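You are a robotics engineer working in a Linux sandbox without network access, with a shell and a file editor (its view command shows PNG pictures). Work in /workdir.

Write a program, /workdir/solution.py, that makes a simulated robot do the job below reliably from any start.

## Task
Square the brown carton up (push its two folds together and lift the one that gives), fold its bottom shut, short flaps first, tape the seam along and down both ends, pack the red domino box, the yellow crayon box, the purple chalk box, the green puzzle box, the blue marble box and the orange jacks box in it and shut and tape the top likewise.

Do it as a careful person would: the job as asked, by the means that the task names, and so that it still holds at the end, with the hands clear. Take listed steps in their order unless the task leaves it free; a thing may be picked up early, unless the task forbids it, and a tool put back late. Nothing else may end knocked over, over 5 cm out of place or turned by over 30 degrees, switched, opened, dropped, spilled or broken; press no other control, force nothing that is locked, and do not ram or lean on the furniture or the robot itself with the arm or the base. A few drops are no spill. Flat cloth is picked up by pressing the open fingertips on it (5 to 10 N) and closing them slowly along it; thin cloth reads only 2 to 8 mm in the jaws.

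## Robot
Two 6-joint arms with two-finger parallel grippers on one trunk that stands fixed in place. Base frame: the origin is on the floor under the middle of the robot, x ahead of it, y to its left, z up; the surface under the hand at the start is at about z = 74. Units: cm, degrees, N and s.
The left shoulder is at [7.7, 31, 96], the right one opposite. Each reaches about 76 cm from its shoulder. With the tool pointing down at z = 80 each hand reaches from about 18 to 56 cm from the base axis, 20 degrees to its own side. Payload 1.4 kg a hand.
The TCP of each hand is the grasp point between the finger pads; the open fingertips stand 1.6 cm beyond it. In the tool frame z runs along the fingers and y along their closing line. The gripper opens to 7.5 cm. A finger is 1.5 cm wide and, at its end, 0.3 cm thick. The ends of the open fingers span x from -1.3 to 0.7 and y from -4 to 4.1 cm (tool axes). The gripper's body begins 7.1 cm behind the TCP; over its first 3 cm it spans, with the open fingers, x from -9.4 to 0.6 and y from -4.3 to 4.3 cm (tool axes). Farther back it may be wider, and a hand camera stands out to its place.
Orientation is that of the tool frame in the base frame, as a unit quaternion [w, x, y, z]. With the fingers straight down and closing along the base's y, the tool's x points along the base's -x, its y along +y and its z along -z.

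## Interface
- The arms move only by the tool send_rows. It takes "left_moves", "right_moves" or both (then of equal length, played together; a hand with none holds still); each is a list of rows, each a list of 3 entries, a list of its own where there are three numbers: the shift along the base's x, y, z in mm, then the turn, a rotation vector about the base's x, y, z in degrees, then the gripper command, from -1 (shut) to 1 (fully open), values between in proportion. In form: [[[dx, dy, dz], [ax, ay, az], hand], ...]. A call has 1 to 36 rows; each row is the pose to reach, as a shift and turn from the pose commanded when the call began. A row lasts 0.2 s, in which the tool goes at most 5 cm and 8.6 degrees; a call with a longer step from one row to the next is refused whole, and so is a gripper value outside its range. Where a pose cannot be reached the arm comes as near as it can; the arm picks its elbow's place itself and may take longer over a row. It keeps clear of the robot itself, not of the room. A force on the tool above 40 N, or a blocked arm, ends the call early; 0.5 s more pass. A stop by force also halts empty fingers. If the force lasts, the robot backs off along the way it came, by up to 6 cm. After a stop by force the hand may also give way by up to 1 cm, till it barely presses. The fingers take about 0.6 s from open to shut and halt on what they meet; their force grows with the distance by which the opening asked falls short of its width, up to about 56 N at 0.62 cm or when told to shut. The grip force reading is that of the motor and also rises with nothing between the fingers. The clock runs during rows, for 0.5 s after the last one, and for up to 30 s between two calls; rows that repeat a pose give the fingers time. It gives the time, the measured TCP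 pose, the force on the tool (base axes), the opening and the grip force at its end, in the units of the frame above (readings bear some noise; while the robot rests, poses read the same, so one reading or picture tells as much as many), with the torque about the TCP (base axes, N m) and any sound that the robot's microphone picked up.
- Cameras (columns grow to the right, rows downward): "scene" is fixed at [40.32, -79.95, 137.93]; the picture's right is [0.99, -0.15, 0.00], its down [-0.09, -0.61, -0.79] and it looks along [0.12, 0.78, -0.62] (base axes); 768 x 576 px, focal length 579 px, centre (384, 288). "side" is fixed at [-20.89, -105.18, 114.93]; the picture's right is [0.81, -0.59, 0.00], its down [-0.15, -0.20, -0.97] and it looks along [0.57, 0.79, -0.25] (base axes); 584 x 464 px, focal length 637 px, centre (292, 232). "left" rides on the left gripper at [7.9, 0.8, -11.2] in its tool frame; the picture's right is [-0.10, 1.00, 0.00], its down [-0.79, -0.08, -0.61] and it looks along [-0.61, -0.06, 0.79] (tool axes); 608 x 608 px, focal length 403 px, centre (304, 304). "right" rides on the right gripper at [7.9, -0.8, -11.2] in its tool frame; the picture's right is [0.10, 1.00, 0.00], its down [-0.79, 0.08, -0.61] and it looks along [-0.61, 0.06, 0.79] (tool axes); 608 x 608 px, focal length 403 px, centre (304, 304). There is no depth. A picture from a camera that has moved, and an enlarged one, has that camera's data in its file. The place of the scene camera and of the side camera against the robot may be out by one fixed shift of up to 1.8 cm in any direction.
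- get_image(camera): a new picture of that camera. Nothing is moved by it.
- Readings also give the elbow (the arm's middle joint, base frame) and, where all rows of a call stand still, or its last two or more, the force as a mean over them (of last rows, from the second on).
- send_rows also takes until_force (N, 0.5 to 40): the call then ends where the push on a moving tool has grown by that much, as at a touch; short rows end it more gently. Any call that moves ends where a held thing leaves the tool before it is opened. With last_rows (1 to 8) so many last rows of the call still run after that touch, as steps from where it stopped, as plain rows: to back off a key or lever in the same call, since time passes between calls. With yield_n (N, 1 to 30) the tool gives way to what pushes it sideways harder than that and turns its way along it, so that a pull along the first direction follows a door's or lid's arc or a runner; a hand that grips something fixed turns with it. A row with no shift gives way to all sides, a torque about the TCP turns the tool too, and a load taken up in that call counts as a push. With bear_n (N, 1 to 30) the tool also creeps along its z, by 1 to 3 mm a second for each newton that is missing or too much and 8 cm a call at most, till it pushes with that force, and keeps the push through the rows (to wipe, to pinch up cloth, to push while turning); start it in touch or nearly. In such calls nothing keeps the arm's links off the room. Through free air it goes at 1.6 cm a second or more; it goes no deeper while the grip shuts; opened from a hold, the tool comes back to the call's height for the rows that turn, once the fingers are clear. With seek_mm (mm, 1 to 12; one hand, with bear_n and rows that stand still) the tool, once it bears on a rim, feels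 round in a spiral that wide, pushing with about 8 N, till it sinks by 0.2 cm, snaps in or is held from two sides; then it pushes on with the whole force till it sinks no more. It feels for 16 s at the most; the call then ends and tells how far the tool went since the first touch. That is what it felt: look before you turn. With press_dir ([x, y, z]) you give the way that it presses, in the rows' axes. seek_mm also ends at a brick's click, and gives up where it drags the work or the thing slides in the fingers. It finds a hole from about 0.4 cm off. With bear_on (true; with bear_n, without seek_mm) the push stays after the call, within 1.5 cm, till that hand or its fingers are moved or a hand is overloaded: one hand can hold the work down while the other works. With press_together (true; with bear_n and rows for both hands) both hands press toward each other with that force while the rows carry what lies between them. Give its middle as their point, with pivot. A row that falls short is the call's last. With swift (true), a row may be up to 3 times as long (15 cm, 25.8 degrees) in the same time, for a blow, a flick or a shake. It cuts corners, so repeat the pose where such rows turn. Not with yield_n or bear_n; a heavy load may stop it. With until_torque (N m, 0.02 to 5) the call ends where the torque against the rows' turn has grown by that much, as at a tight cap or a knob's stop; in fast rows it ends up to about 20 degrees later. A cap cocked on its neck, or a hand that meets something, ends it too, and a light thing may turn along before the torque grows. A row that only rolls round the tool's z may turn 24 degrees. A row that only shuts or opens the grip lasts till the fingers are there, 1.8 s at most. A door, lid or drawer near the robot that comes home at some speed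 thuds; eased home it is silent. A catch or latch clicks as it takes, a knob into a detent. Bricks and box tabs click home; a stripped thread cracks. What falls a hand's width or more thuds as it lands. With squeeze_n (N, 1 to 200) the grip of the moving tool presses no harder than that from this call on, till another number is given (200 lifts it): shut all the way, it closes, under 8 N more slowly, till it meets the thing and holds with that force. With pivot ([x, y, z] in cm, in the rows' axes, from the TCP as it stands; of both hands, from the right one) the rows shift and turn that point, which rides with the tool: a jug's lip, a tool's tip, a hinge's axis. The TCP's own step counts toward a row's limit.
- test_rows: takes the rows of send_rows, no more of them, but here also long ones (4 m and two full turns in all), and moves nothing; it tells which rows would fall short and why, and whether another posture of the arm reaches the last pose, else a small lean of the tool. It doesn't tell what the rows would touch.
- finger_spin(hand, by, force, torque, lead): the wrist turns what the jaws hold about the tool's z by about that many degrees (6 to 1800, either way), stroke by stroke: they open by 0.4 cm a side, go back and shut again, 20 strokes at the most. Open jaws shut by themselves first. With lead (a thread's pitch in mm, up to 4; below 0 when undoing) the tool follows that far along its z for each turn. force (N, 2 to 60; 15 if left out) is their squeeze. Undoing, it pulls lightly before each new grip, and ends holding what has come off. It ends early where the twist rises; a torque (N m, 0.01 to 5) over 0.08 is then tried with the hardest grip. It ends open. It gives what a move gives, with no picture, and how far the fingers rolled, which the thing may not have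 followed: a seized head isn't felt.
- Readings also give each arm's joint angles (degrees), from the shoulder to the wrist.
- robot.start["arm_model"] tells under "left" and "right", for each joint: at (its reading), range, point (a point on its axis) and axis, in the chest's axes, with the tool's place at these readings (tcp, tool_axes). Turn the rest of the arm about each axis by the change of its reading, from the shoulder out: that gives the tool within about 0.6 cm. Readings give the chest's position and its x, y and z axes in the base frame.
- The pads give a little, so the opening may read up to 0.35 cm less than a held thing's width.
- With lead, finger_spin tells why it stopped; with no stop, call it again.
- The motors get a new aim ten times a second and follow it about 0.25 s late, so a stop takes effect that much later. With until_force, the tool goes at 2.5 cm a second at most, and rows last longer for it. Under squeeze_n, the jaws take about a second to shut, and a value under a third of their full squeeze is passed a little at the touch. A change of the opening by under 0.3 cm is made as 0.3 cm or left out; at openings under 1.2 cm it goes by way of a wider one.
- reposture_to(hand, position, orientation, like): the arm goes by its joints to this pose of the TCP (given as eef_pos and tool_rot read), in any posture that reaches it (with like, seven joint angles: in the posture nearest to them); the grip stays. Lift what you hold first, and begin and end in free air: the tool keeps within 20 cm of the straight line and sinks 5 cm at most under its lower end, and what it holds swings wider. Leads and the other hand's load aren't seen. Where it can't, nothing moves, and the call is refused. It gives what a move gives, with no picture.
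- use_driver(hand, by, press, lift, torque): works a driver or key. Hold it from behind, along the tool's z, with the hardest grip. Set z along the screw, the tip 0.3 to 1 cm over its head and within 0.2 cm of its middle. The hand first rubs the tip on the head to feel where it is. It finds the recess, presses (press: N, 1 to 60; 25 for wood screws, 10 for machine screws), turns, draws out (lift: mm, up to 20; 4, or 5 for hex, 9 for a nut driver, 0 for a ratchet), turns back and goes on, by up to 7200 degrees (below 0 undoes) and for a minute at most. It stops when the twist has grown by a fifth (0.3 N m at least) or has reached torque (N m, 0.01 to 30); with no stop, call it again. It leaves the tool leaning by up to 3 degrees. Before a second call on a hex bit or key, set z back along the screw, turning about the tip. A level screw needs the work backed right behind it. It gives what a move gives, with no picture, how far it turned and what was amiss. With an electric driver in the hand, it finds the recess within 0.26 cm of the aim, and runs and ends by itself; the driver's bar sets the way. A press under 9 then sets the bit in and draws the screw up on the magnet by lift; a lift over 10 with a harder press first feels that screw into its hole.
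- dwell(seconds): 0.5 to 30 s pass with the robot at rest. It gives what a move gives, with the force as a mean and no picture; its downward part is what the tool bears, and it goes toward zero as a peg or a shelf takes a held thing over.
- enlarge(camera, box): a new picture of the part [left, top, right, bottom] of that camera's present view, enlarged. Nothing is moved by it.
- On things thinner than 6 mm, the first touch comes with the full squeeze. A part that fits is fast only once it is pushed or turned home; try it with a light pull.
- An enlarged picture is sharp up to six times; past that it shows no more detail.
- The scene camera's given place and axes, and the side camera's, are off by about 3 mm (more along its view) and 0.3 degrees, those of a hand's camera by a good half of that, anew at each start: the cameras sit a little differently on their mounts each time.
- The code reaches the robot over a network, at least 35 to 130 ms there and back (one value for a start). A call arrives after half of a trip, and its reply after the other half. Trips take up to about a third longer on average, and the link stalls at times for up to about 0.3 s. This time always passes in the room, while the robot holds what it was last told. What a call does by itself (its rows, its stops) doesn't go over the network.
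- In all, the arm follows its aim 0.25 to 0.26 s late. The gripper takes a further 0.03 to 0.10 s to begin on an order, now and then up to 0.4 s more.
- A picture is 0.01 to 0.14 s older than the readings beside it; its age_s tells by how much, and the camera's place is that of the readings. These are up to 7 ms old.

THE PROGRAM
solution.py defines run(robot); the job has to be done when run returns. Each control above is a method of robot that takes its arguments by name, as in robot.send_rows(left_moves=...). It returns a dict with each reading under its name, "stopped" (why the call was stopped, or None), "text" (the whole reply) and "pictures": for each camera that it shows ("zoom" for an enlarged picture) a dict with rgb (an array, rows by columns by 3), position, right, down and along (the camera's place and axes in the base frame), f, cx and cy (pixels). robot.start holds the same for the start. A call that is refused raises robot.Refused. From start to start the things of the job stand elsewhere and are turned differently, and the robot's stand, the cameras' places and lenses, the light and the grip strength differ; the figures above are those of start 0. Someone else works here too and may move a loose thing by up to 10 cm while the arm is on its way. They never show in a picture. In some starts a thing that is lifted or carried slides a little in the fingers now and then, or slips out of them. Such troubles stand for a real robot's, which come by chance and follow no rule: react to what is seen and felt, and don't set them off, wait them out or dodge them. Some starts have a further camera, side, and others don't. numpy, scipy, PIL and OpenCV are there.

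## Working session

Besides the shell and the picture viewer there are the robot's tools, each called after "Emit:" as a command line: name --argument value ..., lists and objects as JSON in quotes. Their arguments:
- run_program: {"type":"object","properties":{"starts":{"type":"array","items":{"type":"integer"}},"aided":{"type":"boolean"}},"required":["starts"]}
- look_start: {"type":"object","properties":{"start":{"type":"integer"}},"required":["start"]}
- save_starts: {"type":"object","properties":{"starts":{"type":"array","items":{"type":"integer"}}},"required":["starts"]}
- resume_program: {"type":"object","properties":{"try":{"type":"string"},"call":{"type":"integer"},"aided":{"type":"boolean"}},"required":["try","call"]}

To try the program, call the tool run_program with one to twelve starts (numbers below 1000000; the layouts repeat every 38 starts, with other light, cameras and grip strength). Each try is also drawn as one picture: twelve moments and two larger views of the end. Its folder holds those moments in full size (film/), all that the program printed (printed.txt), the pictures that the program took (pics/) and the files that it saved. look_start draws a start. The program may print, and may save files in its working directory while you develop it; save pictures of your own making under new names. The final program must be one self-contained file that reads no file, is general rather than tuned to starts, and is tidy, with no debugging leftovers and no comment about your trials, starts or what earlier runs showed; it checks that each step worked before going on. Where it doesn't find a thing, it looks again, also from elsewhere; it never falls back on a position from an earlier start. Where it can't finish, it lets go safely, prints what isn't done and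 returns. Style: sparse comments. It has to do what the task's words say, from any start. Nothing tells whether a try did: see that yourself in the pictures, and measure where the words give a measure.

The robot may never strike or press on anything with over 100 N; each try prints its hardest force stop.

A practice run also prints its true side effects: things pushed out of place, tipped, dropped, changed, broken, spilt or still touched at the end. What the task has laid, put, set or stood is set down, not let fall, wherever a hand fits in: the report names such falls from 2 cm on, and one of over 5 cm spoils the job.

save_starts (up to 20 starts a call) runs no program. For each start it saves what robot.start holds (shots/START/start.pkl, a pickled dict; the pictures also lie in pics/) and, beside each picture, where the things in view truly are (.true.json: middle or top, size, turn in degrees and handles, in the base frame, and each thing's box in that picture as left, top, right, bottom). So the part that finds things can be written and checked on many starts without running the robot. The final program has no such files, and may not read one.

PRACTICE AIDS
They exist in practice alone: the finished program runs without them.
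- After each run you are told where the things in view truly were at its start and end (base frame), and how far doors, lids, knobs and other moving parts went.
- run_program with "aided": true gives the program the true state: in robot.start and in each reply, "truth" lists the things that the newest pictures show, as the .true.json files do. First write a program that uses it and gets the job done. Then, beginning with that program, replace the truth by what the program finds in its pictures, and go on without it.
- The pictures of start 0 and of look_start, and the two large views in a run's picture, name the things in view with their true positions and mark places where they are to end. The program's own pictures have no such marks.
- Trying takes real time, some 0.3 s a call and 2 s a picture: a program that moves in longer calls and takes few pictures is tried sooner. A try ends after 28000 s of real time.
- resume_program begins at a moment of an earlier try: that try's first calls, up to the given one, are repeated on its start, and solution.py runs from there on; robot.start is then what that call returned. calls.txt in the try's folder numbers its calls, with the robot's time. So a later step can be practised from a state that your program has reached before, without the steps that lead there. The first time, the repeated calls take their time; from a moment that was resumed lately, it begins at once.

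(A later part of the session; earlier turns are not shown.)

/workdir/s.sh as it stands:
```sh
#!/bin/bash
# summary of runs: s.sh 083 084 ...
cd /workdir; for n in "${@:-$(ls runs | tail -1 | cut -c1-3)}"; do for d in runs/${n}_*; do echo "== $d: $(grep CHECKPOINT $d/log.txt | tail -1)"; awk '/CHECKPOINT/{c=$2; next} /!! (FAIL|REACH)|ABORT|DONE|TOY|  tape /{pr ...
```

Emit:
run_program --starts '[76,77,78,79,80,81,82,83]' --aided true

```text
start 76: the program ran to its end; ended at 2183 s after 1440 calls; force stops 0; side effects: none; picture: runs/136_start76/film.png
truly, at the start (base frame, cm): brown carton middle [49.4, -17.4, 74.2], turned -98.0 degrees; red domino box middle [37.5, 9.6, 75.7], turned -49.0 degrees; brown carton inside top [45.4, -16.8, 81.8], turned -98.0 degrees; yellow crayon box middle [51.6, 4.5, 75.1], turned -126.0 degrees; purple chalk box middle [56.7, 30.0, 75.3], turned 27.0 degrees; green puzzle box middle [37.5, 21.0, 75.8], turned -34.0 degrees; blue marble box middle [53.7, 18.2, 75.8], turned -5.0 degrees; orange jacks box middle [64.0, 5.9, 75.5], turned -16.0 degrees; brown carton front bottom flap middle [41.1, -16.2, 74.2], turned to 0.0 degrees (shut 90.0, open 0.0); brown carton left bottom flap middle [41.9, -12.7, 74.8], turned to 0.0 degrees (shut 90.0, open 0.0); brown carton back bottom flap middle [38.9, -31.0, 75.1], turned to 0.0 degrees (shut 90.0, open 0.0); brown carton left wall middle [49.9, -13.9, 74.8], turned to 2.0 degrees (shut 90.0, open 0.0); brown carton right bottom flap middle [38.8, -34.5, 74.4], turned to -0.0 degrees (shut 90.0, open 0.0); brown carton back wall middle [47.2, -32.2, 75.1], turned to 178.0 degrees (shut 90.0, open 0.0); pink gift tray middle [50.0, 62.8, 76.5],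 turned -90.0 degrees; brown carton left top flap middle [57.8, -15.0, 74.8], turned to 0.0 degrees (shut 90.0, open 0.0)
truly, at the end (base frame, cm): brown carton middle [50.7, -13.0, 78.7], turned -90.0 degrees; red domino box middle [39.7, -17.5, 76.4], turned 89.0 degrees; brown carton inside top [43.0, -13.0, 74.8], turned -90.0 degrees; yellow crayon box middle [46.3, -17.7, 75.8], turned 88.0 degrees; purple chalk box middle [45.9, -8.6, 76.0], turned 94.0 degrees; green puzzle box middle [39.0, -8.4, 76.5], turned 87.0 degrees; blue marble box middle [46.7, -13.7, 78.9], turned 91.0 degrees; orange jacks box middle [40.2, -12.8, 79.7], turned 91.0 degrees; red tape gun middle [62.4, -55.2, 76.9], turned -2.0 degrees; brown carton left top flap middle [42.9, -5.3, 82.9], turned to 90.0 degrees (shut 90.0, open 0.0); brown carton back top flap middle [39.2, -12.3, 83.3], turned to 90.1 degrees (shut 90.0, open 0.0); brown carton left wall middle [43.1, -1.5, 78.7], turned to 92.4 degrees (shut 90.0, open 0.0); brown carton back wall middle [35.4, -12.3, 78.7], turned to 87.6 degrees (shut 90.0, open 0.0); brown carton front top flap middle [46.9, -13.0, 83.3], turned to 90.3 degrees (shut 90.0, open 0.0); brown carton left bottom flap middle [42.9, -5.3, 74.5], turned to 89.7 degrees (shut 90.0, open 0.0); brown carton back bottom flap middle [39.2, -12.3, 74.2], turned to 90.0 degrees (shut 90.0, open 0.0)
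truly, parts that move: brown carton front bottom flap turns from 90 (shut) to 0 (open) degrees: 0 at the start, -1.4 to 90.3 on the way, 90 at the end; brown carton left bottom flap turns from 90 (shut) to 0 (open) degrees: 0 at the start, 0 to 122.6 on the way, 89.7 at the end; brown carton back bottom flap turns from 90 (shut) to 0 (open) degrees: 0 at the start, -1.3 to 90.3 on the way, 90 at the end; brown carton left wall turns from 90 (shut) to 0 (open) degrees: 2 at the start, 2 to 135 on the way, 92.4 at the end; brown carton right bottom flap turns from 90 (shut) to 0 (open) degrees: -0 at the start, -0 to 125.3 on the way, 89.7 at the end; brown carton back wall turns from 90 (shut) to 0 (open) degrees: 178 at the start, 45 to 178 on the way, 87.6 at the end; brown carton left top flap turns from 90 (shut) to 0 (open) degrees: 0 at the start, 0 to 125 on the way, 90 at the end; brown carton front top flap turns from 90 (shut) to 0 (open) degrees: 0 at the start, -11.7 to 90.3 on the way, 90.3 at the end

start 77: the program ran to its end; ended at 2481 s after 1590 calls; force stops 0; side effects: none; picture: runs/136_start77/film.png
truly, at the start (base frame, cm): brown carton middle [47.9, -14.0, 74.2], turned -74.0 degrees; red domino box middle [34.4, 3.5, 75.7], turned -158.0 degrees; brown carton inside top [44.1, -15.1, 81.8], turned -74.0 degrees; yellow crayon box middle [45.2, 7.4, 75.1], turned 91.0 degrees; purple chalk box middle [55.9, 6.6, 75.3], turned 82.0 degrees; green puzzle box middle [64.9, 20.5, 75.8], turned 129.0 degrees; blue marble box middle [43.5, 23.9, 75.8], turned 42.0 degrees; orange jacks box middle [68.6, 4.9, 75.5], turned 124.0 degrees; brown carton left bottom flap middle [39.3, -12.8, 74.8], turned to 0.0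 degrees (shut 90.0, open 0.0); brown carton front bottom flap middle [39.8, -16.3, 74.2], turned to 0.0 degrees (shut 90.0, open 0.0); brown carton left wall middle [47.0, -10.7, 74.8], turned to 2.0 degrees (shut 90.0, open 0.0); brown carton back bottom flap middle [43.9, -30.7, 75.1], turned to 0.0 degrees (shut 90.0, open 0.0); brown carton left top flap middle [54.6, -8.5, 74.8], turned to 0.0 degrees (shut 90.0, open 0.0); brown carton right bottom flap middle [45.2, -34.0, 74.4], turned to -0.0 degrees (shut 90.0, open 0.0); brown carton front top flap middle [56.0, -11.8, 74.2], turned to 0.0 degrees (shut 90.0, open 0.0); brown carton back wall middle [52.0, -28.5, 75.1], turned to 178.0 degrees (shut 90.0, open 0.0)
truly, at the end (base frame, cm): brown carton middle [51.7, -12.9, 78.7], turned -91.0 degrees; red domino box middle [40.3, -17.6, 76.4], turned 89.0 degrees; brown carton inside top [44.0, -12.9, 74.8], turned -91.0 degrees; yellow crayon box middle [47.7, -18.6, 75.8], turned 78.0 degrees; purple chalk box middle [47.5, -8.6, 76.0], turned 88.0 degrees; green puzzle box middle [40.8, -8.1, 76.5], turned -87.0 degrees; blue marble box middle [47.5, -13.5, 78.9], turned 90.0 degrees; orange jacks box middle [40.8, -12.8, 79.7], turned -91.0 degrees; brown carton left top flap middle [44.2, -5.7, 82.9], turned to 90.0 degrees (shut 90.0, open 0.0); brown carton left wall middle [44.1, -1.8, 78.7], turned to 88.7 degrees (shut 90.0, open 0.0); brown carton back top flap middle [40.1, -13.1, 83.3], turned to 90.3 degrees (shut 90.0, open 0.0); brown carton left bottom flap middle [44.2, -5.7, 74.5], turned to 89.7 degrees (shut 90.0, open 0.0); brown carton back wall middle [36.3, -13.1, 78.7], turned to 91.3 degrees (shut 90.0, open 0.0); brown carton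 front top flap middle [47.9, -12.9, 83.3], turned to 90.3 degrees (shut 90.0, open 0.0); brown carton back bottom flap middle [40.1, -13.1, 74.2], turned to 90.0 degrees (shut 90.0, open 0.0); brown carton right top flap middle [43.8, -20.4, 82.9], turned to 90.0 degrees (shut 90.0, open 0.0)
truly, parts that move: brown carton left bottom flap turns from 90 (shut) to 0 (open) degrees: 0 at the start, 0 to 122.9 on the way, 89.7 at the end; brown carton front bottom flap turns from 90 (shut) to 0 (open) degrees: 0 at the start, -1.4 to 90.3 on the way, 90 at the end; brown carton left wall turns from 90 (shut) to 0 (open) degrees: 2 at the start, 2 to 135 on the way, 88.7 at the end; brown carton back bottom flap turns from 90 (shut) to 0 (open) degrees: 0 at the start, 0 to 90.3 on the way, 90 at the end; brown carton left top flap turns from 90 (shut) to 0 (open) degrees: 0 at the start, -1.5 to 125.2 on the way, 90 at the end; brown carton right bottom flap turns from 90 (shut) to 0 (open) degrees: -0 at the start, -0 to 126.2 on the way, 89.7 at the end; brown carton front top flap turns from 90 (shut) to 0 (open) degrees: 0 at the start, -10.6 to 90.3 on the way, 90.3 at the end; brown carton back wall turns from 90 (shut) to 0 (open) degrees: 178 at the start, 45 to 178 on the way, 91.3 at the end

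start 78: the program ran to its end; ended at 2399 s after 1507 calls; force stops 0; side effects: none; picture: runs/136_start78/film.png
truly, at the start (base frame, cm): brown carton middle [41.1, -21.8, 74.2], turned -95.0 degrees; red domino box middle [41.6, -0.5, 75.7], turned 95.0 degrees; brown carton inside top [37.2, -21.5, 81.8], turned -95.0 degrees; yellow crayon box middle [52.9, 3.2, 75.1], turned 50.0 degrees; purple chalk box middle [67.1, 3.2, 75.3], turned -80.0 degrees; green puzzle box middle [61.6, 22.6, 75.8], turned 129.0 degrees; blue marble box middle [41.0, 19.8, 75.8], turned -176.0 degrees; orange jacks box middle [72.7, 14.0, 75.5], turned -168.0 degrees; brown carton left bottom flap middle [33.4, -17.6, 74.8], turned to 0.0 degrees (shut 90.0, open 0.0); brown carton front bottom flap middle [32.8, -21.1, 74.2], turned to 0.0 degrees (shut 90.0, open 0.0); brown carton left wall middle [41.4, -18.3, 74.8], turned to 2.0 degrees (shut 90.0, open 0.0); brown carton left top flap middle [49.4, -19.0, 74.8], turned to 0.0 degrees (shut 90.0, open 0.0); brown carton front top flap middle [49.5, -22.5, 74.2], turned to 0.0 degrees (shut 90.0, open 0.0); brown carton back bottom flap middle [31.5, -36.0, 75.1], turned to 0.0 degrees (shut 90.0, open 0.0); pink gift tray middle [50.0, 57.8, 76.5], turned -90.0 degrees; brown carton back wall middle [39.8, -36.8, 75.1], turned to 178.0 degrees (shut 90.0, open 0.0)
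truly, at the end (base frame, cm): brown carton middle [50.8, -13.6, 78.7], turned -93.0 degrees; red domino box middle [39.9, -18.1, 76.4], turned -95.0 degrees; yellow crayon box middle [46.6, -18.3, 75.8], turned -94.0 degrees; purple chalk box middle [45.9, -8.8, 76.1], turned 94.0 degrees; green puzzle box middle [39.6, -8.2, 76.5], turned -93.0 degrees; blue marble box middle [46.6, -14.1, 78.9], turned -90.0 degrees; orange jacks box middle [40.1, -12.9, 79.7], turned -93.0 degrees; red tape gun middle [57.6, -62.7, 76.9], turned 5.0 degrees
truly, parts that move: brown carton left bottom flap turns from 90 (shut) to 0 (open) degrees: 0 at the start, 0 to 114.1 on the way, 89.7 at the end; brown carton front bottom flap turns from 90 (shut) to 0 (open) degrees: 0 at the start, -1.4 to 90.3 on the way, 90 at the end; brown carton left wall turns from 90 (shut) to 0 (open) degrees: 2 at the start, 2 to 135 on the way, 90.1 at the end; brown carton left top flap turns from 90 (shut) to 0 (open) degrees: 0 at the start, 0 to 122.9 on the way, 90 at the end; brown carton front top flap turns from 90 (shut) to 0 (open) degrees: 0 at the start, -1.5 to 90.3 on the way, 90.3 at the end; brown carton back bottom flap turns from 90 (shut) to 0 (open) degrees: 0 at the start, -0.6 to 90.3 on the way, 90 at the end; brown carton back wall turns from 90 (shut) to 0 (open) degrees: 178 at the start, 45 to 178 on the way, 89.9 at the end; brown carton back top flap turns from 90 (shut) to 0 (open) degrees: 0 at the start, -3.4 to 90.3 on the way, 90.1 at the end

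start 79: the program ran to its end; ended at 2287 s after 1460 calls; force stops 0; side effects: none; picture: runs/136_start79/film.png
truly, at the start (base frame, cm): brown carton middle [38.5, -9.5, 74.2], turned -90.0 degrees; red domino box middle [23.6, 7.3, 75.7], turned 71.0 degrees; brown carton inside top [34.5, -9.5, 81.8], turned -90.0 degrees; yellow crayon box middle [57.1, 17.6, 75.1], turned 79.0 degrees; purple chalk box middle [36.5, 6.6, 75.3], turned 33.0 degrees; green puzzle box middle [40.7, 22.1, 75.8], turned 7.0 degrees; blue marble box middle [44.9, 32.4, 75.8], turned 15.0 degrees; orange jacks box middle [54.2, 28.5, 75.5], turned 30.0 degrees; brown carton left bottom flap middle [30.5, -6.0, 74.8], turned to 0.0 degrees (shut 90.0, open 0.0); brown carton front bottom flap middle [30.1, -9.5, 74.2], turned to 0.0 degrees (shut 90.0, open 0.0); brown carton left wall middle [38.5, -6.0, 74.8], turned to 2.0 degrees (shut 90.0, open 0.0); brown carton back bottom flap middle [30.1, -24.5, 75.1], turned to 0.0 degrees (shut 90.0, open 0.0); brown carton back wall middle [38.5, -24.5, 75.1], turned to 178.0 degrees (shut 90.0, open 0.0); brown carton left top flap middle [46.5, -6.0, 74.8], turned to 0.0 degrees (shut 90.0, open 0.0); pink gift tray middle [40.0, 67.8, 76.5], turned -90.0 degrees; brown carton front top flap middle [46.9, -9.5, 74.2], turned to 0.0 degrees (shut 90.0, open 0.0)
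truly, at the end (base frame, cm): brown carton middle [51.0, -13.4, 78.7], turned -92.0 degrees; red domino box middle [39.7, -17.5, 76.4], turned -94.0 degrees; brown carton inside top [43.3, -13.1, 74.8], turned -92.0 degrees; yellow crayon box middle [46.3, -17.8, 75.8], turned -94.0 degrees; purple chalk box middle [47.5, -8.6, 76.0], turned 91.0 degrees; green puzzle box middle [39.8, -8.1, 76.5], turned 88.0 degrees; blue marble box middle [46.7, -14.1, 78.9], turned 93.0 degrees; orange jacks box middle [40.2, -13.1, 79.7], turned 89.0 degrees; brown carton left top flap middle [43.5, -5.5, 82.9], turned to 90.0 degrees (shut 90.0, open 0.0); brown carton left wall middle [43.7, -1.7, 78.7], turned to 91.2 degrees (shut 90.0, open 0.0); brown carton back top flap middle [39.4, -12.6, 83.3], turned to 90.1 degrees (shut 90.0, open 0.0); brown carton back wall middle [35.6, -12.5, 78.7], turned to 88.8 degrees (shut 90.0, open 0.0); brown carton left bottom flap middle [43.5, -5.5, 74.5], turned to 89.7 degrees (shut 90.0, open 0.0); brown carton front top flap middle [47.1, -13.2, 83.3], turned to 90.3 degrees (shut 90.0, open 0.0); red tape gun middle [40.1, -52.0, 76.9], turned 9.0 degrees; brown carton back bottom flap middle [39.4, -12.6, 74.2], turned to 90.0 degrees (shut 90.0, open 0.0)
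truly, parts that move: brown carton left bottom flap turns from 90 (shut) to 0 (open) degrees: 0 at the start, 0 to 124.4 on the way, 89.7 at the end; brown carton front bottom flap turns from 90 (shut) to 0 (open) degrees: 0 at the start, -1.5 to 90.3 on the way, 90 at the end; brown carton left wall turns from 90 (shut) to 0 (open) degrees: 2 at the start, 2 to 135 on the way, 91.2 at the end; brown carton back bottom flap turns from 90 (shut) to 0 (open) degrees: 0 at the start, -0.1 to 90.3 on the way, 90 at the end; brown carton back wall turns from 90 (shut) to 0 (open) degrees: 178 at the start, 54.7 to 178 on the way, 88.8 at the end; brown carton left top flap turns from 90 (shut) to 0 (open) degrees: 0 at the start, 0 to 125.9 on the way, 90 at the end; brown carton front top flap turns from 90 (shut) to 0 (open) degrees: 0 at the start, -1.3 to 90.3 on the way, 90.3 at the end; brown carton right bottom flap turns from 90 (shut) to 0 (open) degrees: -0 at the start, -0 to 125.6 on the way, 89.7 at the end

start 80: the program ran to its end; ended at 2636 s after 1855 calls; force stops 0; side effects: none; picture: runs/136_start80/film.png
truly, at the start (base frame, cm): brown carton middle [45.7, -23.6, 74.2], turned -68.0 degrees; red domino box middle [50.9, -1.4, 75.7], turned 10.0 degrees; brown carton inside top [42.0, -25.0, 81.8], turned -68.0 degrees; yellow crayon box middle [57.6, 18.8, 75.1], turned -171.0 degrees; purple chalk box middle [33.6, -0.4, 75.3], turned 127.0 degrees; green puzzle box middle [45.2, 10.8, 75.8], turned 75.0 degrees; blue marble box middle [34.8, 20.5, 75.8], turned 56.0 degrees; orange jacks box middle [66.2, 1.5, 75.5], turned 79.0 degrees; brown carton left bottom flap middle [37.0, -23.3, 74.8], turned to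 0.0 degrees (shut 90.0, open 0.0); brown carton front bottom flap middle [37.9, -26.7, 74.2], turned to 0.0 degrees (shut 90.0, open 0.0); brown carton left wall middle [44.4, -20.3, 74.8], turned to 2.0 degrees (shut 90.0, open 0.0); brown carton back bottom flap middle [43.5, -40.6, 75.1], turned to 0.0 degrees (shut 90.0, open 0.0); brown carton back wall middle [51.3, -37.5, 75.1], turned to 178.0 degrees (shut 90.0, open 0.0); brown carton left top flap middle [51.8, -17.3, 74.8], turned to 0.0 degrees (shut 90.0, open 0.0); brown carton right bottom flap middle [45.1, -43.7, 74.4], turned to -0.0 degrees (shut 90.0, open 0.0); brown carton front top flap middle [53.5, -20.5, 74.2], turned to 0.0 degrees (shut 90.0, open 0.0)
truly, at the end (base frame, cm): brown carton middle [51.3, -13.5, 78.7], turned -87.0 degrees; red domino box middle [41.1, -18.7, 76.4], turned -84.0 degrees; brown carton inside top [43.7, -13.8, 74.8], turned -87.0 degrees; yellow crayon box middle [48.0, -18.1, 75.8], turned 96.0 degrees; purple chalk box middle [46.2, -9.2, 76.0], turned 98.0 degrees; green puzzle box middle [39.3, -9.3, 76.5], turned 98.0 degrees; blue marble box middle [47.7, -14.5, 78.9], turned 102.0 degrees; orange jacks box middle [41.1, -14.3, 79.7], turned 100.0 degrees; brown carton back top flap middle [39.8, -13.4, 83.3], turned to 90.1 degrees (shut 90.0, open 0.0); brown carton back wall middle [36.0, -13.6, 78.7], turned to 87.6 degrees (shut 90.0, open 0.0); brown carton right top flap middle [44.2, -20.9, 82.9], turned to 90.0 degrees (shut 90.0, open 0.0); brown carton left top flap middle [43.1, -6.2, 82.9], turned to 90.0 degrees (shut 90.0, open 0.0); brown carton right wall middle [44.2, -24.7, 78.7], turned to 92.4 degrees (shut 90.0, open 0.0);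 brown carton front top flap middle [47.5, -13.6, 83.3], turned to 90.3 degrees (shut 90.0, open 0.0); brown carton back bottom flap middle [39.8, -13.4, 74.2], turned to 90.0 degrees (shut 90.0, open 0.0); brown carton left wall middle [43.1, -2.3, 78.7], turned to 92.4 degrees (shut 90.0, open 0.0)
truly, parts that move: brown carton left bottom flap turns from 90 (shut) to 0 (open) degrees: 0 at the start, 0 to 129.8 on the way, 89.7 at the end; brown carton front bottom flap turns from 90 (shut) to 0 (open) degrees: 0 at the start, -1.3 to 90.3 on the way, 90 at the end; brown carton left wall turns from 90 (shut) to 0 (open) degrees: 2 at the start, 2 to 135 on the way, 92.4 at the end; brown carton back bottom flap turns from 90 (shut) to 0 (open) degrees: 0 at the start, -2.1 to 90.3 on the way, 90 at the end; brown carton back wall turns from 90 (shut) to 0 (open) degrees: 178 at the start, 55.9 to 178 on the way, 87.6 at the end; brown carton left top flap turns from 90 (shut) to 0 (open) degrees: 0 at the start, 0 to 125.8 on the way, 90 at the end; brown carton right bottom flap turns from 90 (shut) to 0 (open) degrees: -0 at the start, -0 to 127.4 on the way, 89.7 at the end; brown carton front top flap turns from 90 (shut) to 0 (open) degrees: 0 at the start, -11.5 to 90.3 on the way, 90.3 at the end

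start 81: the program ran to its end; ended at 2327 s after 1455 calls; force stops 0; side effects: none; picture: runs/136_start81/film.png
truly, at the start (base frame, cm): brown carton middle [41.2, -17.2, 74.2], turned -67.0 degrees; red domino box middle [31.1, 5.1, 75.7], turned -51.0 degrees; brown carton inside top [37.6, -18.8, 81.8], turned -67.0 degrees; yellow crayon box middle [43.5, 5.3, 75.1], turned -160.0 degrees; purple chalk box middle [55.7, 5.8, 75.3], turned 83.0 degrees; green puzzle box middle [45.8, 17.6, 75.8], turned 27.0 degrees; blue marble box middle [38.2, 28.6, 75.8], turned 54.0 degrees; orange jacks box middle [65.9, 18.5, 75.5], turned 80.0 degrees; brown carton left bottom flap middle [32.5, -17.1, 74.8], turned to 0.0 degrees (shut 90.0, open 0.0); brown carton left wall middle [39.9, -14.0, 74.8], turned to 2.0 degrees (shut 90.0, open 0.0); brown carton front bottom flap middle [33.5, -20.5, 74.2], turned to 0.0 degrees (shut 90.0, open 0.0); brown carton left top flap middle [47.2, -10.9, 74.8], turned to 0.0 degrees (shut 90.0, open 0.0); brown carton front top flap middle [49.0, -14.0, 74.2], turned to 0.0 degrees (shut 90.0, open 0.0); brown carton back bottom flap middle [39.3, -34.3, 75.1], turned to 0.0 degrees (shut 90.0, open 0.0); brown carton back wall middle [47.0, -31.1, 75.1], turned to 178.0 degrees (shut 90.0, open 0.0); pink gift tray middle [45.0, 62.8, 76.5], turned -90.0 degrees
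truly, at the end (base frame, cm): brown carton middle [51.1, -13.3, 78.7], turned -90.0 degrees; red domino box middle [39.5, -18.2, 76.4], turned 90.0 degrees; brown carton inside top [43.4, -13.4, 74.8], turned -90.0 degrees; yellow crayon box middle [47.0, -18.2, 75.8], turned 89.0 degrees; purple chalk box middle [46.3, -9.3, 76.0], turned 89.0 degrees; green puzzle box middle [38.9, -8.7, 76.5], turned 95.0 degrees; blue marble box middle [46.9, -14.1, 78.9], turned 94.0 degrees; orange jacks box middle [40.4, -13.7, 79.7], turned 92.0 degrees; red tape gun middle [46.3, -50.2, 76.9], turned 14.0 degrees; brown carton right wall middle [43.4, -24.5, 78.7], turned to 90.6 degrees (shut 90.0, open 0.0); brown carton right top flap middle [43.5, -20.6, 82.9], turned to 90.0 degrees (shut 90.0, open 0.0); brown carton right bottom flap middle [43.5, -20.6, 74.5], turned to 89.7 degrees (shut 90.0, open 0.0); brown carton back top flap middle [39.5, -13.2, 83.3], turned to 90.1 degrees (shut 90.0, open 0.0); brown carton back wall middle [35.7, -13.2, 78.7], turned to 89.4 degrees (shut 90.0, open 0.0); brown carton front top flap middle [47.3, -13.3, 83.3], turned to 90.3 degrees (shut 90.0, open 0.0); brown carton back bottom flap middle [39.5, -13.2, 74.2], turned to 90.0 degrees (shut 90.0, open 0.0)
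truly, parts that move: brown carton left bottom flap turns from 90 (shut) to 0 (open) degrees: 0 at the start, 0 to 126.1 on the way, 89.7 at the end; brown carton left wall turns from 90 (shut) to 0 (open) degrees: 2 at the start, 2 to 135 on the way, 90.6 at the end; brown carton front bottom flap turns from 90 (shut) to 0 (open) degrees: 0 at the start, -1.4 to 90.3 on the way, 90 at the end; brown carton left top flap turns from 90 (shut) to 0 (open) degrees: 0 at the start, 0 to 125.1 on the way, 90 at the end; brown carton front top flap turns from 90 (shut) to 0 (open) degrees: 0 at the start, -10.7 to 90.3 on the way, 90.3 at the end; brown carton back bottom flap turns from 90 (shut) to 0 (open) degrees: 0 at the start, -0.3 to 90.3 on the way, 90 at the end; brown carton back wall turns from 90 (shut) to 0 (open) degrees: 178 at the start, 45 to 178 on the way, 89.4 at the end; brown carton right bottom flap turns from 90 (shut) to 0 (open) degrees: -0 at the start, -0 to 123.3 on the way, 89.7 at the end

start 82: the program ran to its end; ended at 1002 s after 629 calls; force stops 0; side effects: post dominoes on the floor; post dominoes was dropped, not set down; picture: runs/136_start82/film.png
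truly, at the start (base frame, cm): red domino box middle [60.0, 2.7, 75.7], turned 162.0 degrees; brown carton inside top [54.0, -17.8, 81.8], turned -120.0 degrees; yellow crayon box middle [40.3, -9.6, 75.1], turned 175.0 degrees; purple chalk box middle [44.5, 21.1, 75.3], turned -167.0 degrees; green puzzle box middle [54.4, 18.7, 75.8], turned -87.0 degrees; blue marble box middle [40.0, 3.6, 75.8], turned -19.0 degrees; orange jacks box middle [70.3, 3.9, 75.5], turned 5.0 degrees; brown carton back bottom flap middle [42.6, -28.5, 75.1], turned to 0.0 degrees (shut 90.0, open 0.0); brown carton right bottom flap middle [41.1, -31.8, 74.4], turned to -0.0 degrees (shut 90.0, open 0.0); brown carton front bottom flap middle [50.2, -15.6, 74.2], turned to 0.0 degrees (shut 90.0, open 0.0); brown carton left bottom flap middle [52.3, -12.8, 74.8], turned to 0.0 degrees (shut 90.0, open 0.0); brown carton back wall middle [49.8, -32.8, 75.1], turned to 178.0 degrees (shut 90.0, open 0.0); pink gift tray middle [55.0, 57.8, 76.5], turned -90.0 degrees; brown carton right wall middle [48.0, -35.8, 74.4], turned to 2.0 degrees (shut 90.0, open 0.0); brown carton left wall middle [59.2, -16.8, 74.8], turned to 2.0 degrees (shut 90.0, open 0.0); brown carton back top flap middle [57.0, -37.0, 75.1], turned to 0.0 degrees (shut 90.0, open 0.0)
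truly, at the end (base frame, cm): brown carton middle [51.2, 5.3, 74.2], turned -82.0 degrees; red domino box middle [31.1, 3.7, 1.7], turned 58.0 degrees; brown carton inside top [47.3, 4.7, 81.8], turned -82.0 degrees; purple chalk box middle [44.2, 24.1, 75.3], turned 162.0 degrees; blue marble box middle [37.9, 19.6, 75.8], turned 12.0 degrees; orange jacks box middle [70.3, 3.9, 75.5], turned 5.0 degrees; brown carton back bottom flap middle [43.1, 3.0, 89.4], turned to 1.5 degrees (shut 90.0, open 0.0); brown carton back wall middle [51.4, 4.1, 89.5], turned to 94.6 degrees (shut 90.0, open 0.0); brown carton right bottom flap middle [44.9, -7.5, 81.8], turned to -0.0 degrees (shut 90.0, open 0.0); brown carton left bottom flap middle [41.8, 14.6, 81.9], turned to 1.4 degrees (shut 90.0, open 0.0); brown carton back top flap middle [59.7, 5.2, 89.5], turned to 0.5 degrees (shut 90.0, open 0.0); brown carton right wall middle [52.8, -6.4, 81.8], turned to 85.4 degrees (shut 90.0, open 0.0); brown carton left wall middle [49.8, 15.8, 81.9], turned to 85.4 degrees (shut 90.0, open 0.0); brown carton front bottom flap middle [42.9, 4.1, 74.2], turned to 0.5 degrees (shut 90.0, open 0.0); brown carton right top flap middle [60.7, -5.3, 81.8], turned to -0.1 degrees (shut 90.0, open 0.0); brown carton left top flap middle [57.7, 16.8, 81.9], turned to 1.2 degrees (shut 90.0, open 0.0)
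truly, parts that move: brown carton back bottom flap turns from 90 (shut) to 0 (open) degrees: 0 at the start, -0.5 to 4.8 on the way, 1.5 at the end; brown carton right bottom flap turns from 90 (shut) to 0 (open) degrees: -0 at the start, -0 to -0 on the way, -0 at the end; brown carton front bottom flap turns from 90 (shut) to 0 (open) degrees: 0 at the start, 0 to 0.5 on the way, 0.5 at the end; brown carton left bottom flap turns from 90 (shut) to 0 (open) degrees: 0 at the start, 0 to 3.5 on the way, 1.4 at the end; brown carton back wall turns from 90 (shut) to 0 (open) degrees: 178 at the start, 45.6 to 178 on the way, 94.6 at the end; brown carton right wall turns from 90 (shut) to 0 (open) degrees: 2 at the start, 2 to 135 on the way, 85.4 at the end; brown carton left wall turns from 90 (shut) to 0 (open) degrees: 2 at the start, 2 to 135 on the way, 85.4 at the end; brown carton back top flap turns from 90 (shut) to 0 (open) degrees: 0 at the start, 0 to 0.5 on the way, 0.5 at the end

start 83: the program ran to its end; ended at 2455 s after 1544 calls; force stops 0; side effects: none; picture: runs/136_start83/film.png
truly, at the start (base frame, cm): red domino box middle [37.0, 0.8, 75.7], turned 1.0 degrees; brown carton inside top [54.3, -8.3, 81.8], turned -147.0 degrees; yellow crayon box middle [53.9, 12.4, 75.1], turned -168.0 degrees; purple chalk box middle [67.9, 22.2, 75.3], turned 113.0 degrees; green puzzle box middle [47.9, 23.6, 75.8], turned -121.0 degrees; blue marble box middle [39.6, 9.9, 75.8], turned 96.0 degrees; orange jacks box middle [57.4, 28.9, 75.5], turned 114.0 degrees; brown carton back bottom flap middle [39.4, -12.9, 75.1], turned to 0.0 degrees (shut 90.0, open 0.0); brown carton right bottom flap middle [36.7, -15.2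, 74.4], turned to -0.0 degrees (shut 90.0, open 0.0); brown carton back wall middle [44.0, -19.9, 75.1], turned to 178.0 degrees (shut 90.0, open 0.0); brown carton right wall middle [41.0, -21.8, 74.4], turned to 2.0 degrees (shut 90.0, open 0.0); brown carton front bottom flap middle [51.9, -4.7, 74.2], turned to 0.0 degrees (shut 90.0, open 0.0); brown carton right top flap middle [45.5, -28.5, 74.4], turned to -0.0 degrees (shut 90.0, open 0.0); brown carton back top flap middle [48.6, -26.9, 75.1], turned to 0.0 degrees (shut 90.0, open 0.0); brown carton left bottom flap middle [55.0, -3.0, 74.8], turned to 0.0 degrees (shut 90.0, open 0.0); brown carton left wall middle [59.4, -9.7, 74.8], turned to 2.0 degrees (shut 90.0, open 0.0)
truly, at the end (base frame, cm): brown carton middle [50.8, -13.2, 78.7], turned -91.0 degrees; red domino box middle [39.4, -17.2, 76.4], turned -93.0 degrees; brown carton inside top [43.1, -13.1, 74.8], turned -91.0 degrees; yellow crayon box middle [46.2, -18.0, 75.8], turned 85.0 degrees; purple chalk box middle [45.8, -8.9, 76.0], turned -91.0 degrees; green puzzle box middle [39.4, -7.9, 76.5], turned -89.0 degrees; blue marble box middle [47.0, -13.8, 78.9], turned 92.0 degrees; orange jacks box middle [40.5, -13.9, 79.7], turned -87.0 degrees; red tape gun middle [57.5, -58.7, 76.9], turned -8.0 degrees; brown carton right wall middle [42.9, -23.9, 78.7], turned to 92.4 degrees (shut 90.0, open 0.0); brown carton right top flap middle [43.1, -20.1, 82.9], turned to 90.0 degrees (shut 90.0, open 0.0); brown carton right bottom flap middle [43.1, -20.1, 74.5], turned to 89.7 degrees (shut 90.0, open 0.0); pink gift tray middle [50.0, 62.8, 76.5], turned -90.0 degrees
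truly, parts that move: brown carton back bottom flap turns from 90 (shut) to 0 (open) degrees: 0 at the start, -2.5 to 90.3 on the way, 90 at the end; brown carton right bottom flap turns from 90 (shut) to 0 (open) degrees: -0 at the start, -0 to 126.2 on the way, 89.7 at the end; brown carton back wall turns from 90 (shut) to 0 (open) degrees: 178 at the start, 45 to 178 on the way, 87.6 at the end; brown carton right wall turns from 90 (shut) to 0 (open) degrees: 2 at the start, 2 to 135 on the way, 92.4 at the end; brown carton front bottom flap turns from 90 (shut) to 0 (open) degrees: 0 at the start, -1.3 to 90.3 on the way, 90 at the end; brown carton right top flap turns from 90 (shut) to 0 (open) degrees: -0 at the start, -0.1 to 102.8 on the way, 90 at the end; brown carton back top flap turns from 90 (shut) to 0 (open) degrees: 0 at the start, -12.4 to 90.3 on the way, 90.1 at the end; brown carton left bottom flap turns from 90 (shut) to 0 (open) degrees: 0 at the start, 0 to 123.2 on the way, 89.7 at the end
```

```bash
cd /workdir; EX='TOY\|  tape ' ./s.sh 136; grep -h "  tape " runs/136_*/log.txt | awk '{printf "%s %s %s; ",$2,$3,$4}'; echo; cut -c1-210 runs/136_start82/log.txt
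```

```text
== runs/136_start76: CHECKPOINT end call 1436 t 2177.3 real 2178
  [orange]  !! FAIL fold_far_flap:2307>turn_in:2293 the fingers have missed the far flap
  [end]DONE
== runs/136_start77: CHECKPOINT end call 1584 t 2469.0 real 2397
  [purple]  !! FAIL take:1329>plan:1386 the green has moved
  [green]  !! FAIL put:1395>travel:933 stopped in row 5 (left hand): the held thing left the tool; the commanded pose is now the measured o
  [end]DONE
== runs/136_start78: CHECKPOINT end call 1502 t 2387.0 real 2354
  [yellow]  !! FAIL move_toy:1525>take:1362 the purple cannot be gripped
  [purple]  !! FAIL take:1329>plan:2585 the green box has moved
  [end]DONE
== runs/136_start79: CHECKPOINT end call 1454 t 2274.7 real 2357
  [turned]  !! FAIL strip:1853>travel:933 stopped in row 30 (right hand): the held thing left the tool; the commanded pose is now the measured
  [turned]  !! FAIL search:1176>shut:874 the fingers are not free
  [turned]  !! FAIL take:1329>plan:1386 the gun has moved
  [green]  !! FAIL put:1395>travel:933 stopped in row 6 (left hand): the held thing left the tool; the commanded pose is now the measured o
  [end]DONE
== runs/136_start80: CHECKPOINT end call 1850 t 2624.7 real 2603
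  [blue]  !! FAIL take:1329>plan:1386 the orange has moved
  [orange]  !! FAIL fold_far_flap:2307>turn_in:2293 the fingers have missed the far flap
  [orange]  !! FAIL fold_far_flap:2307>turn_in:2293 the fingers have missed the far flap
  [orange]  !! FAIL fold_far_flap:2307>turn_in:2293 the fingers have missed the far flap
  [orange]  !! FAIL fold_and_tape:2434>fold_far_flap:2317 the fingers have missed the far flap's end
  [end]DONE
== runs/136_start81: CHECKPOINT end call 1450 t 2314.8 real 2292
  [orange]  !! FAIL clamp:1627>approach:1542 the carton has moved
  [end]DONE
== runs/136_start82: CHECKPOINT square call 459 t 696.3 real 579
  [survey]  !! FAIL find:1404>search:1187 the red is not to be found
  [survey]  !! FAIL find:1404>search:1187 the red is not to be found
  [square]  !! FAIL stand:2124>set_on_end:2117 the carton has not come to stand
  [square]  !! FAIL stand:2124>set_on_end:2117 the carton has not come to stand
  [square]  !! FAIL stand:2124>set_on_end:2117 the carton has not come to stand
  [square]  !! FAIL stand:2124>set_on_end:2117 the carton has not come to stand
  [square]  !! FAIL stand:2124>set_on_end:2117 the carton has not come to stand
  [square]ABORT Failure('the carton has not come to stand') [('main', 2898), ('_persisting', 2875), ('persist', 2642), ('g', 2869), ('stand', 2124), ('set_on_end', 2117), ('expect', 43)
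== runs/136_start83: CHECKPOINT end call 1539 t 2444.2 real 2385
  [yellow]  !! FAIL take:1329>plan:1386 the purple has moved
  [yellow]  !! FAIL take:1329>plan:2585 the purple box has moved
  [yellow]  !! FAIL stow:2464>approach:1542 the carton has moved
  [purple]  !! FAIL stow:2464>approach:1542 the carton has moved
  [end]DONE
[ 5.8 16.3]; [ 6.8 21.3]; [ 6.8 14.8]; [ 6.8 21.3]; [ 6.8 16.3]; [ 6.3 21.3]; [ 6.8 16.3]; [ 6.8 21.3]; [ 6.3 15.8]; [ 6.3 21.3]; [ 6.8 16.3]; [ 6.8 21.3]; [ 6.3 15.8]; [ 6.3 21.3]; [ 6.8 16.3]; [ 6.8 21.3]; [ 6.3 16.3]; [ 4.8 21.3]; [ 6.8 16.3]; [ 6.8 21.3]; [ 6.3 15.8]; [ 6.3 21.3]; [ 6.8 16.3]; [ 6.8 21.3]; [ 6.3 15.8]; [ 6.3 21.3]; [ 6.8 16.3]; [ 6.8 21.3]; 
  found carton 0 (52.3,-26.6,-121) None
  cal sllllllllrrrrrrrrs [0 3 3 6 2 1 1 1 1 2 1 2 1 1 2 2 1 0] (52.7,-26.4,-121) [-0.4  0.2  0.9  2.  -0.3  2.5] [-0.6 -0.2  0.   2.1 -0.5  2. ]
CHECKPOINT cal call 56 t 80.4 real 57
   carton(52.7,-26.4,-121) sign(81.0,-31.3,3) gun(59.5,-57.5,-10)e[-1.8 -0.1]-1 red(59.2,2.7,161)e[-0.8  0. ]-1 yellow(39.5,-9.6,-5)e[-0.8 -0. ]-0 purple(43.3,21.8,12)e[-1.2  0.7]-1 green(53.6,18.7,92)e[-0.8  0
CHECKPOINT survey call 71 t 101.4 real 80
  found red  (52.0,5.6,161) ([52.8, 5.6, 75.7], 161.0, 0)
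  found red  (45.0,2.5,-12) ([45.8, 2.4, 75.7], 168.0, 0)
  found red  (37.7,0.1,-10) ([38.5, 0.1, 75.7], 170.0, 0)
  !! FAIL find:1404>search:1187 the red is not to be found
  see g:2869>recover:2616 (52.7,-26.4,-121)->(52.7,-26.4,-121) r0 w2 n219 sh0.96 sc0.93 v1 | - wall None 
  !! FAIL find:1404>search:1187 the red is not to be found
  see g:2869>recover:2616 (52.7,-26.4,-121)->(52.7,-26.4,-121) r0 w2 n219 sh0.96 sc0.93 v1 | - wall 2.0 
   carton(52.7,-26.4,-121) sign(81.0,-31.3,3) gun(59.5,-57.5,-10)e[-1.8 -0.1]-1 red(26.7,11.6,170)e[-4.4  7.9]-68 purple(43.3,21.8,12)e[-1.2  0.7]-1 green(53.6,18.7,92)e[-0.8  0. ]-1 orange(69.5,3.8,5)e[-0.8 -0
  spot [ 44. -13.]
CHECKPOINT room call 343 t 514.7 real 407
  see square:1972>lay_out:1563 (47.0,-24.0,-90)->(48.7,-24.2,-95) r0 w2 n279 sh0.97 sc0.94 v1 | [50.2, -16.7, 74.2] yaw -95.0 tilt 0 wall 2.0 
CHECKPOINT square call 459 t 696.3 real 579
  see stand:2124>set_on_end:2116 (44.0,-12.2,-90)->(50.6,-1.9,-86) r0 w86 n848 sh0.47 sc0.12 v3 | [51.2, 0.8, 74.2] yaw -85.0 tilt 0 wall 76.8 
  !! FAIL stand:2124>set_on_end:2117 the carton has not come to stand
  see g:2869>recover:2616 (50.6,-1.9,-86)->(50.8,-0.8,-86) r0 w70 n707 sh0.38 sc0.32 v3 | [51.2, 0.8, 74.2] yaw -85.0 tilt 0 wall 76.8 
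  see stand:2124>set_on_end:2116 (44.0,-12.2,-90)->(50.4,5.2,-82) r0 w93 n668 sh0.72 sc0.45 v3 | [51.1, 5.2, 74.2] yaw -82.0 tilt 0 wall 91.0 
  !! FAIL stand:2124>set_on_end:2117 the carton has not come to stand
  see g:2869>recover:2616 (50.4,5.2,-82)->(50.3,5.3,-82) r0 w90 n363 sh0.97 sc0.69 v1 | [51.1, 5.2, 74.2] yaw -82.0 tilt 0 wall 91.0 
  see stand:2124>set_on_end:2116 (44.0,-12.2,-90)->(50.4,5.1,-82) r0 w90 n667 sh0.77 sc0.56 v3 | [51.2, 5.2, 74.2] yaw -82.0 tilt 0 wall 89.5 
  !! FAIL stand:2124>set_on_end:2117 the carton has not come to stand
  see g:2869>recover:2616 (50.4,5.1,-82)->(50.4,5.1,-82) r0 w90 n363 sh0.98 sc0.68 v1 | [51.2, 5.2, 74.2] yaw -82.0 tilt 0 wall 89.5 
  see stand:2124>set_on_end:2116 (44.0,-12.2,-90)->(50.5,5.0,-82) r0 w90 n671 sh0.70 sc0.51 v3 | [51.2, 5.2, 74.2] yaw -82.0 tilt 0 wall 88.0 
  !! FAIL stand:2124>set_on_end:2117 the carton has not come to stand
  see g:2869>recover:2616 (50.5,5.0,-82)->(50.5,5.1,-82) r0 w90 n363 sh0.90 sc0.65 v1 | [51.2, 5.2, 74.2] yaw -82.0 tilt 0 wall 88.0 
  see stand:2124>set_on_end:2116 (44.0,-12.2,-90)->(50.5,4.2,-83) r0 w90 n676 sh0.67 sc0.32 v3 | [51.2, 5.3, 74.2] yaw -82.0 tilt 0 wall 85.4 
  !! FAIL stand:2124>set_on_end:2117 the carton has not come to stand
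ABORT Failure('the carton has not come to stand') [('main', 2898), ('_persisting', 2875), ('persist', 2642), ('g', 2869), ('stand', 2124), ('set_on_end', 2117), ('expect', 43)]
  TRUE abort [51.2, 5.3, 74.2] yaw -82.0 tilt 0 wall 85.4 
```

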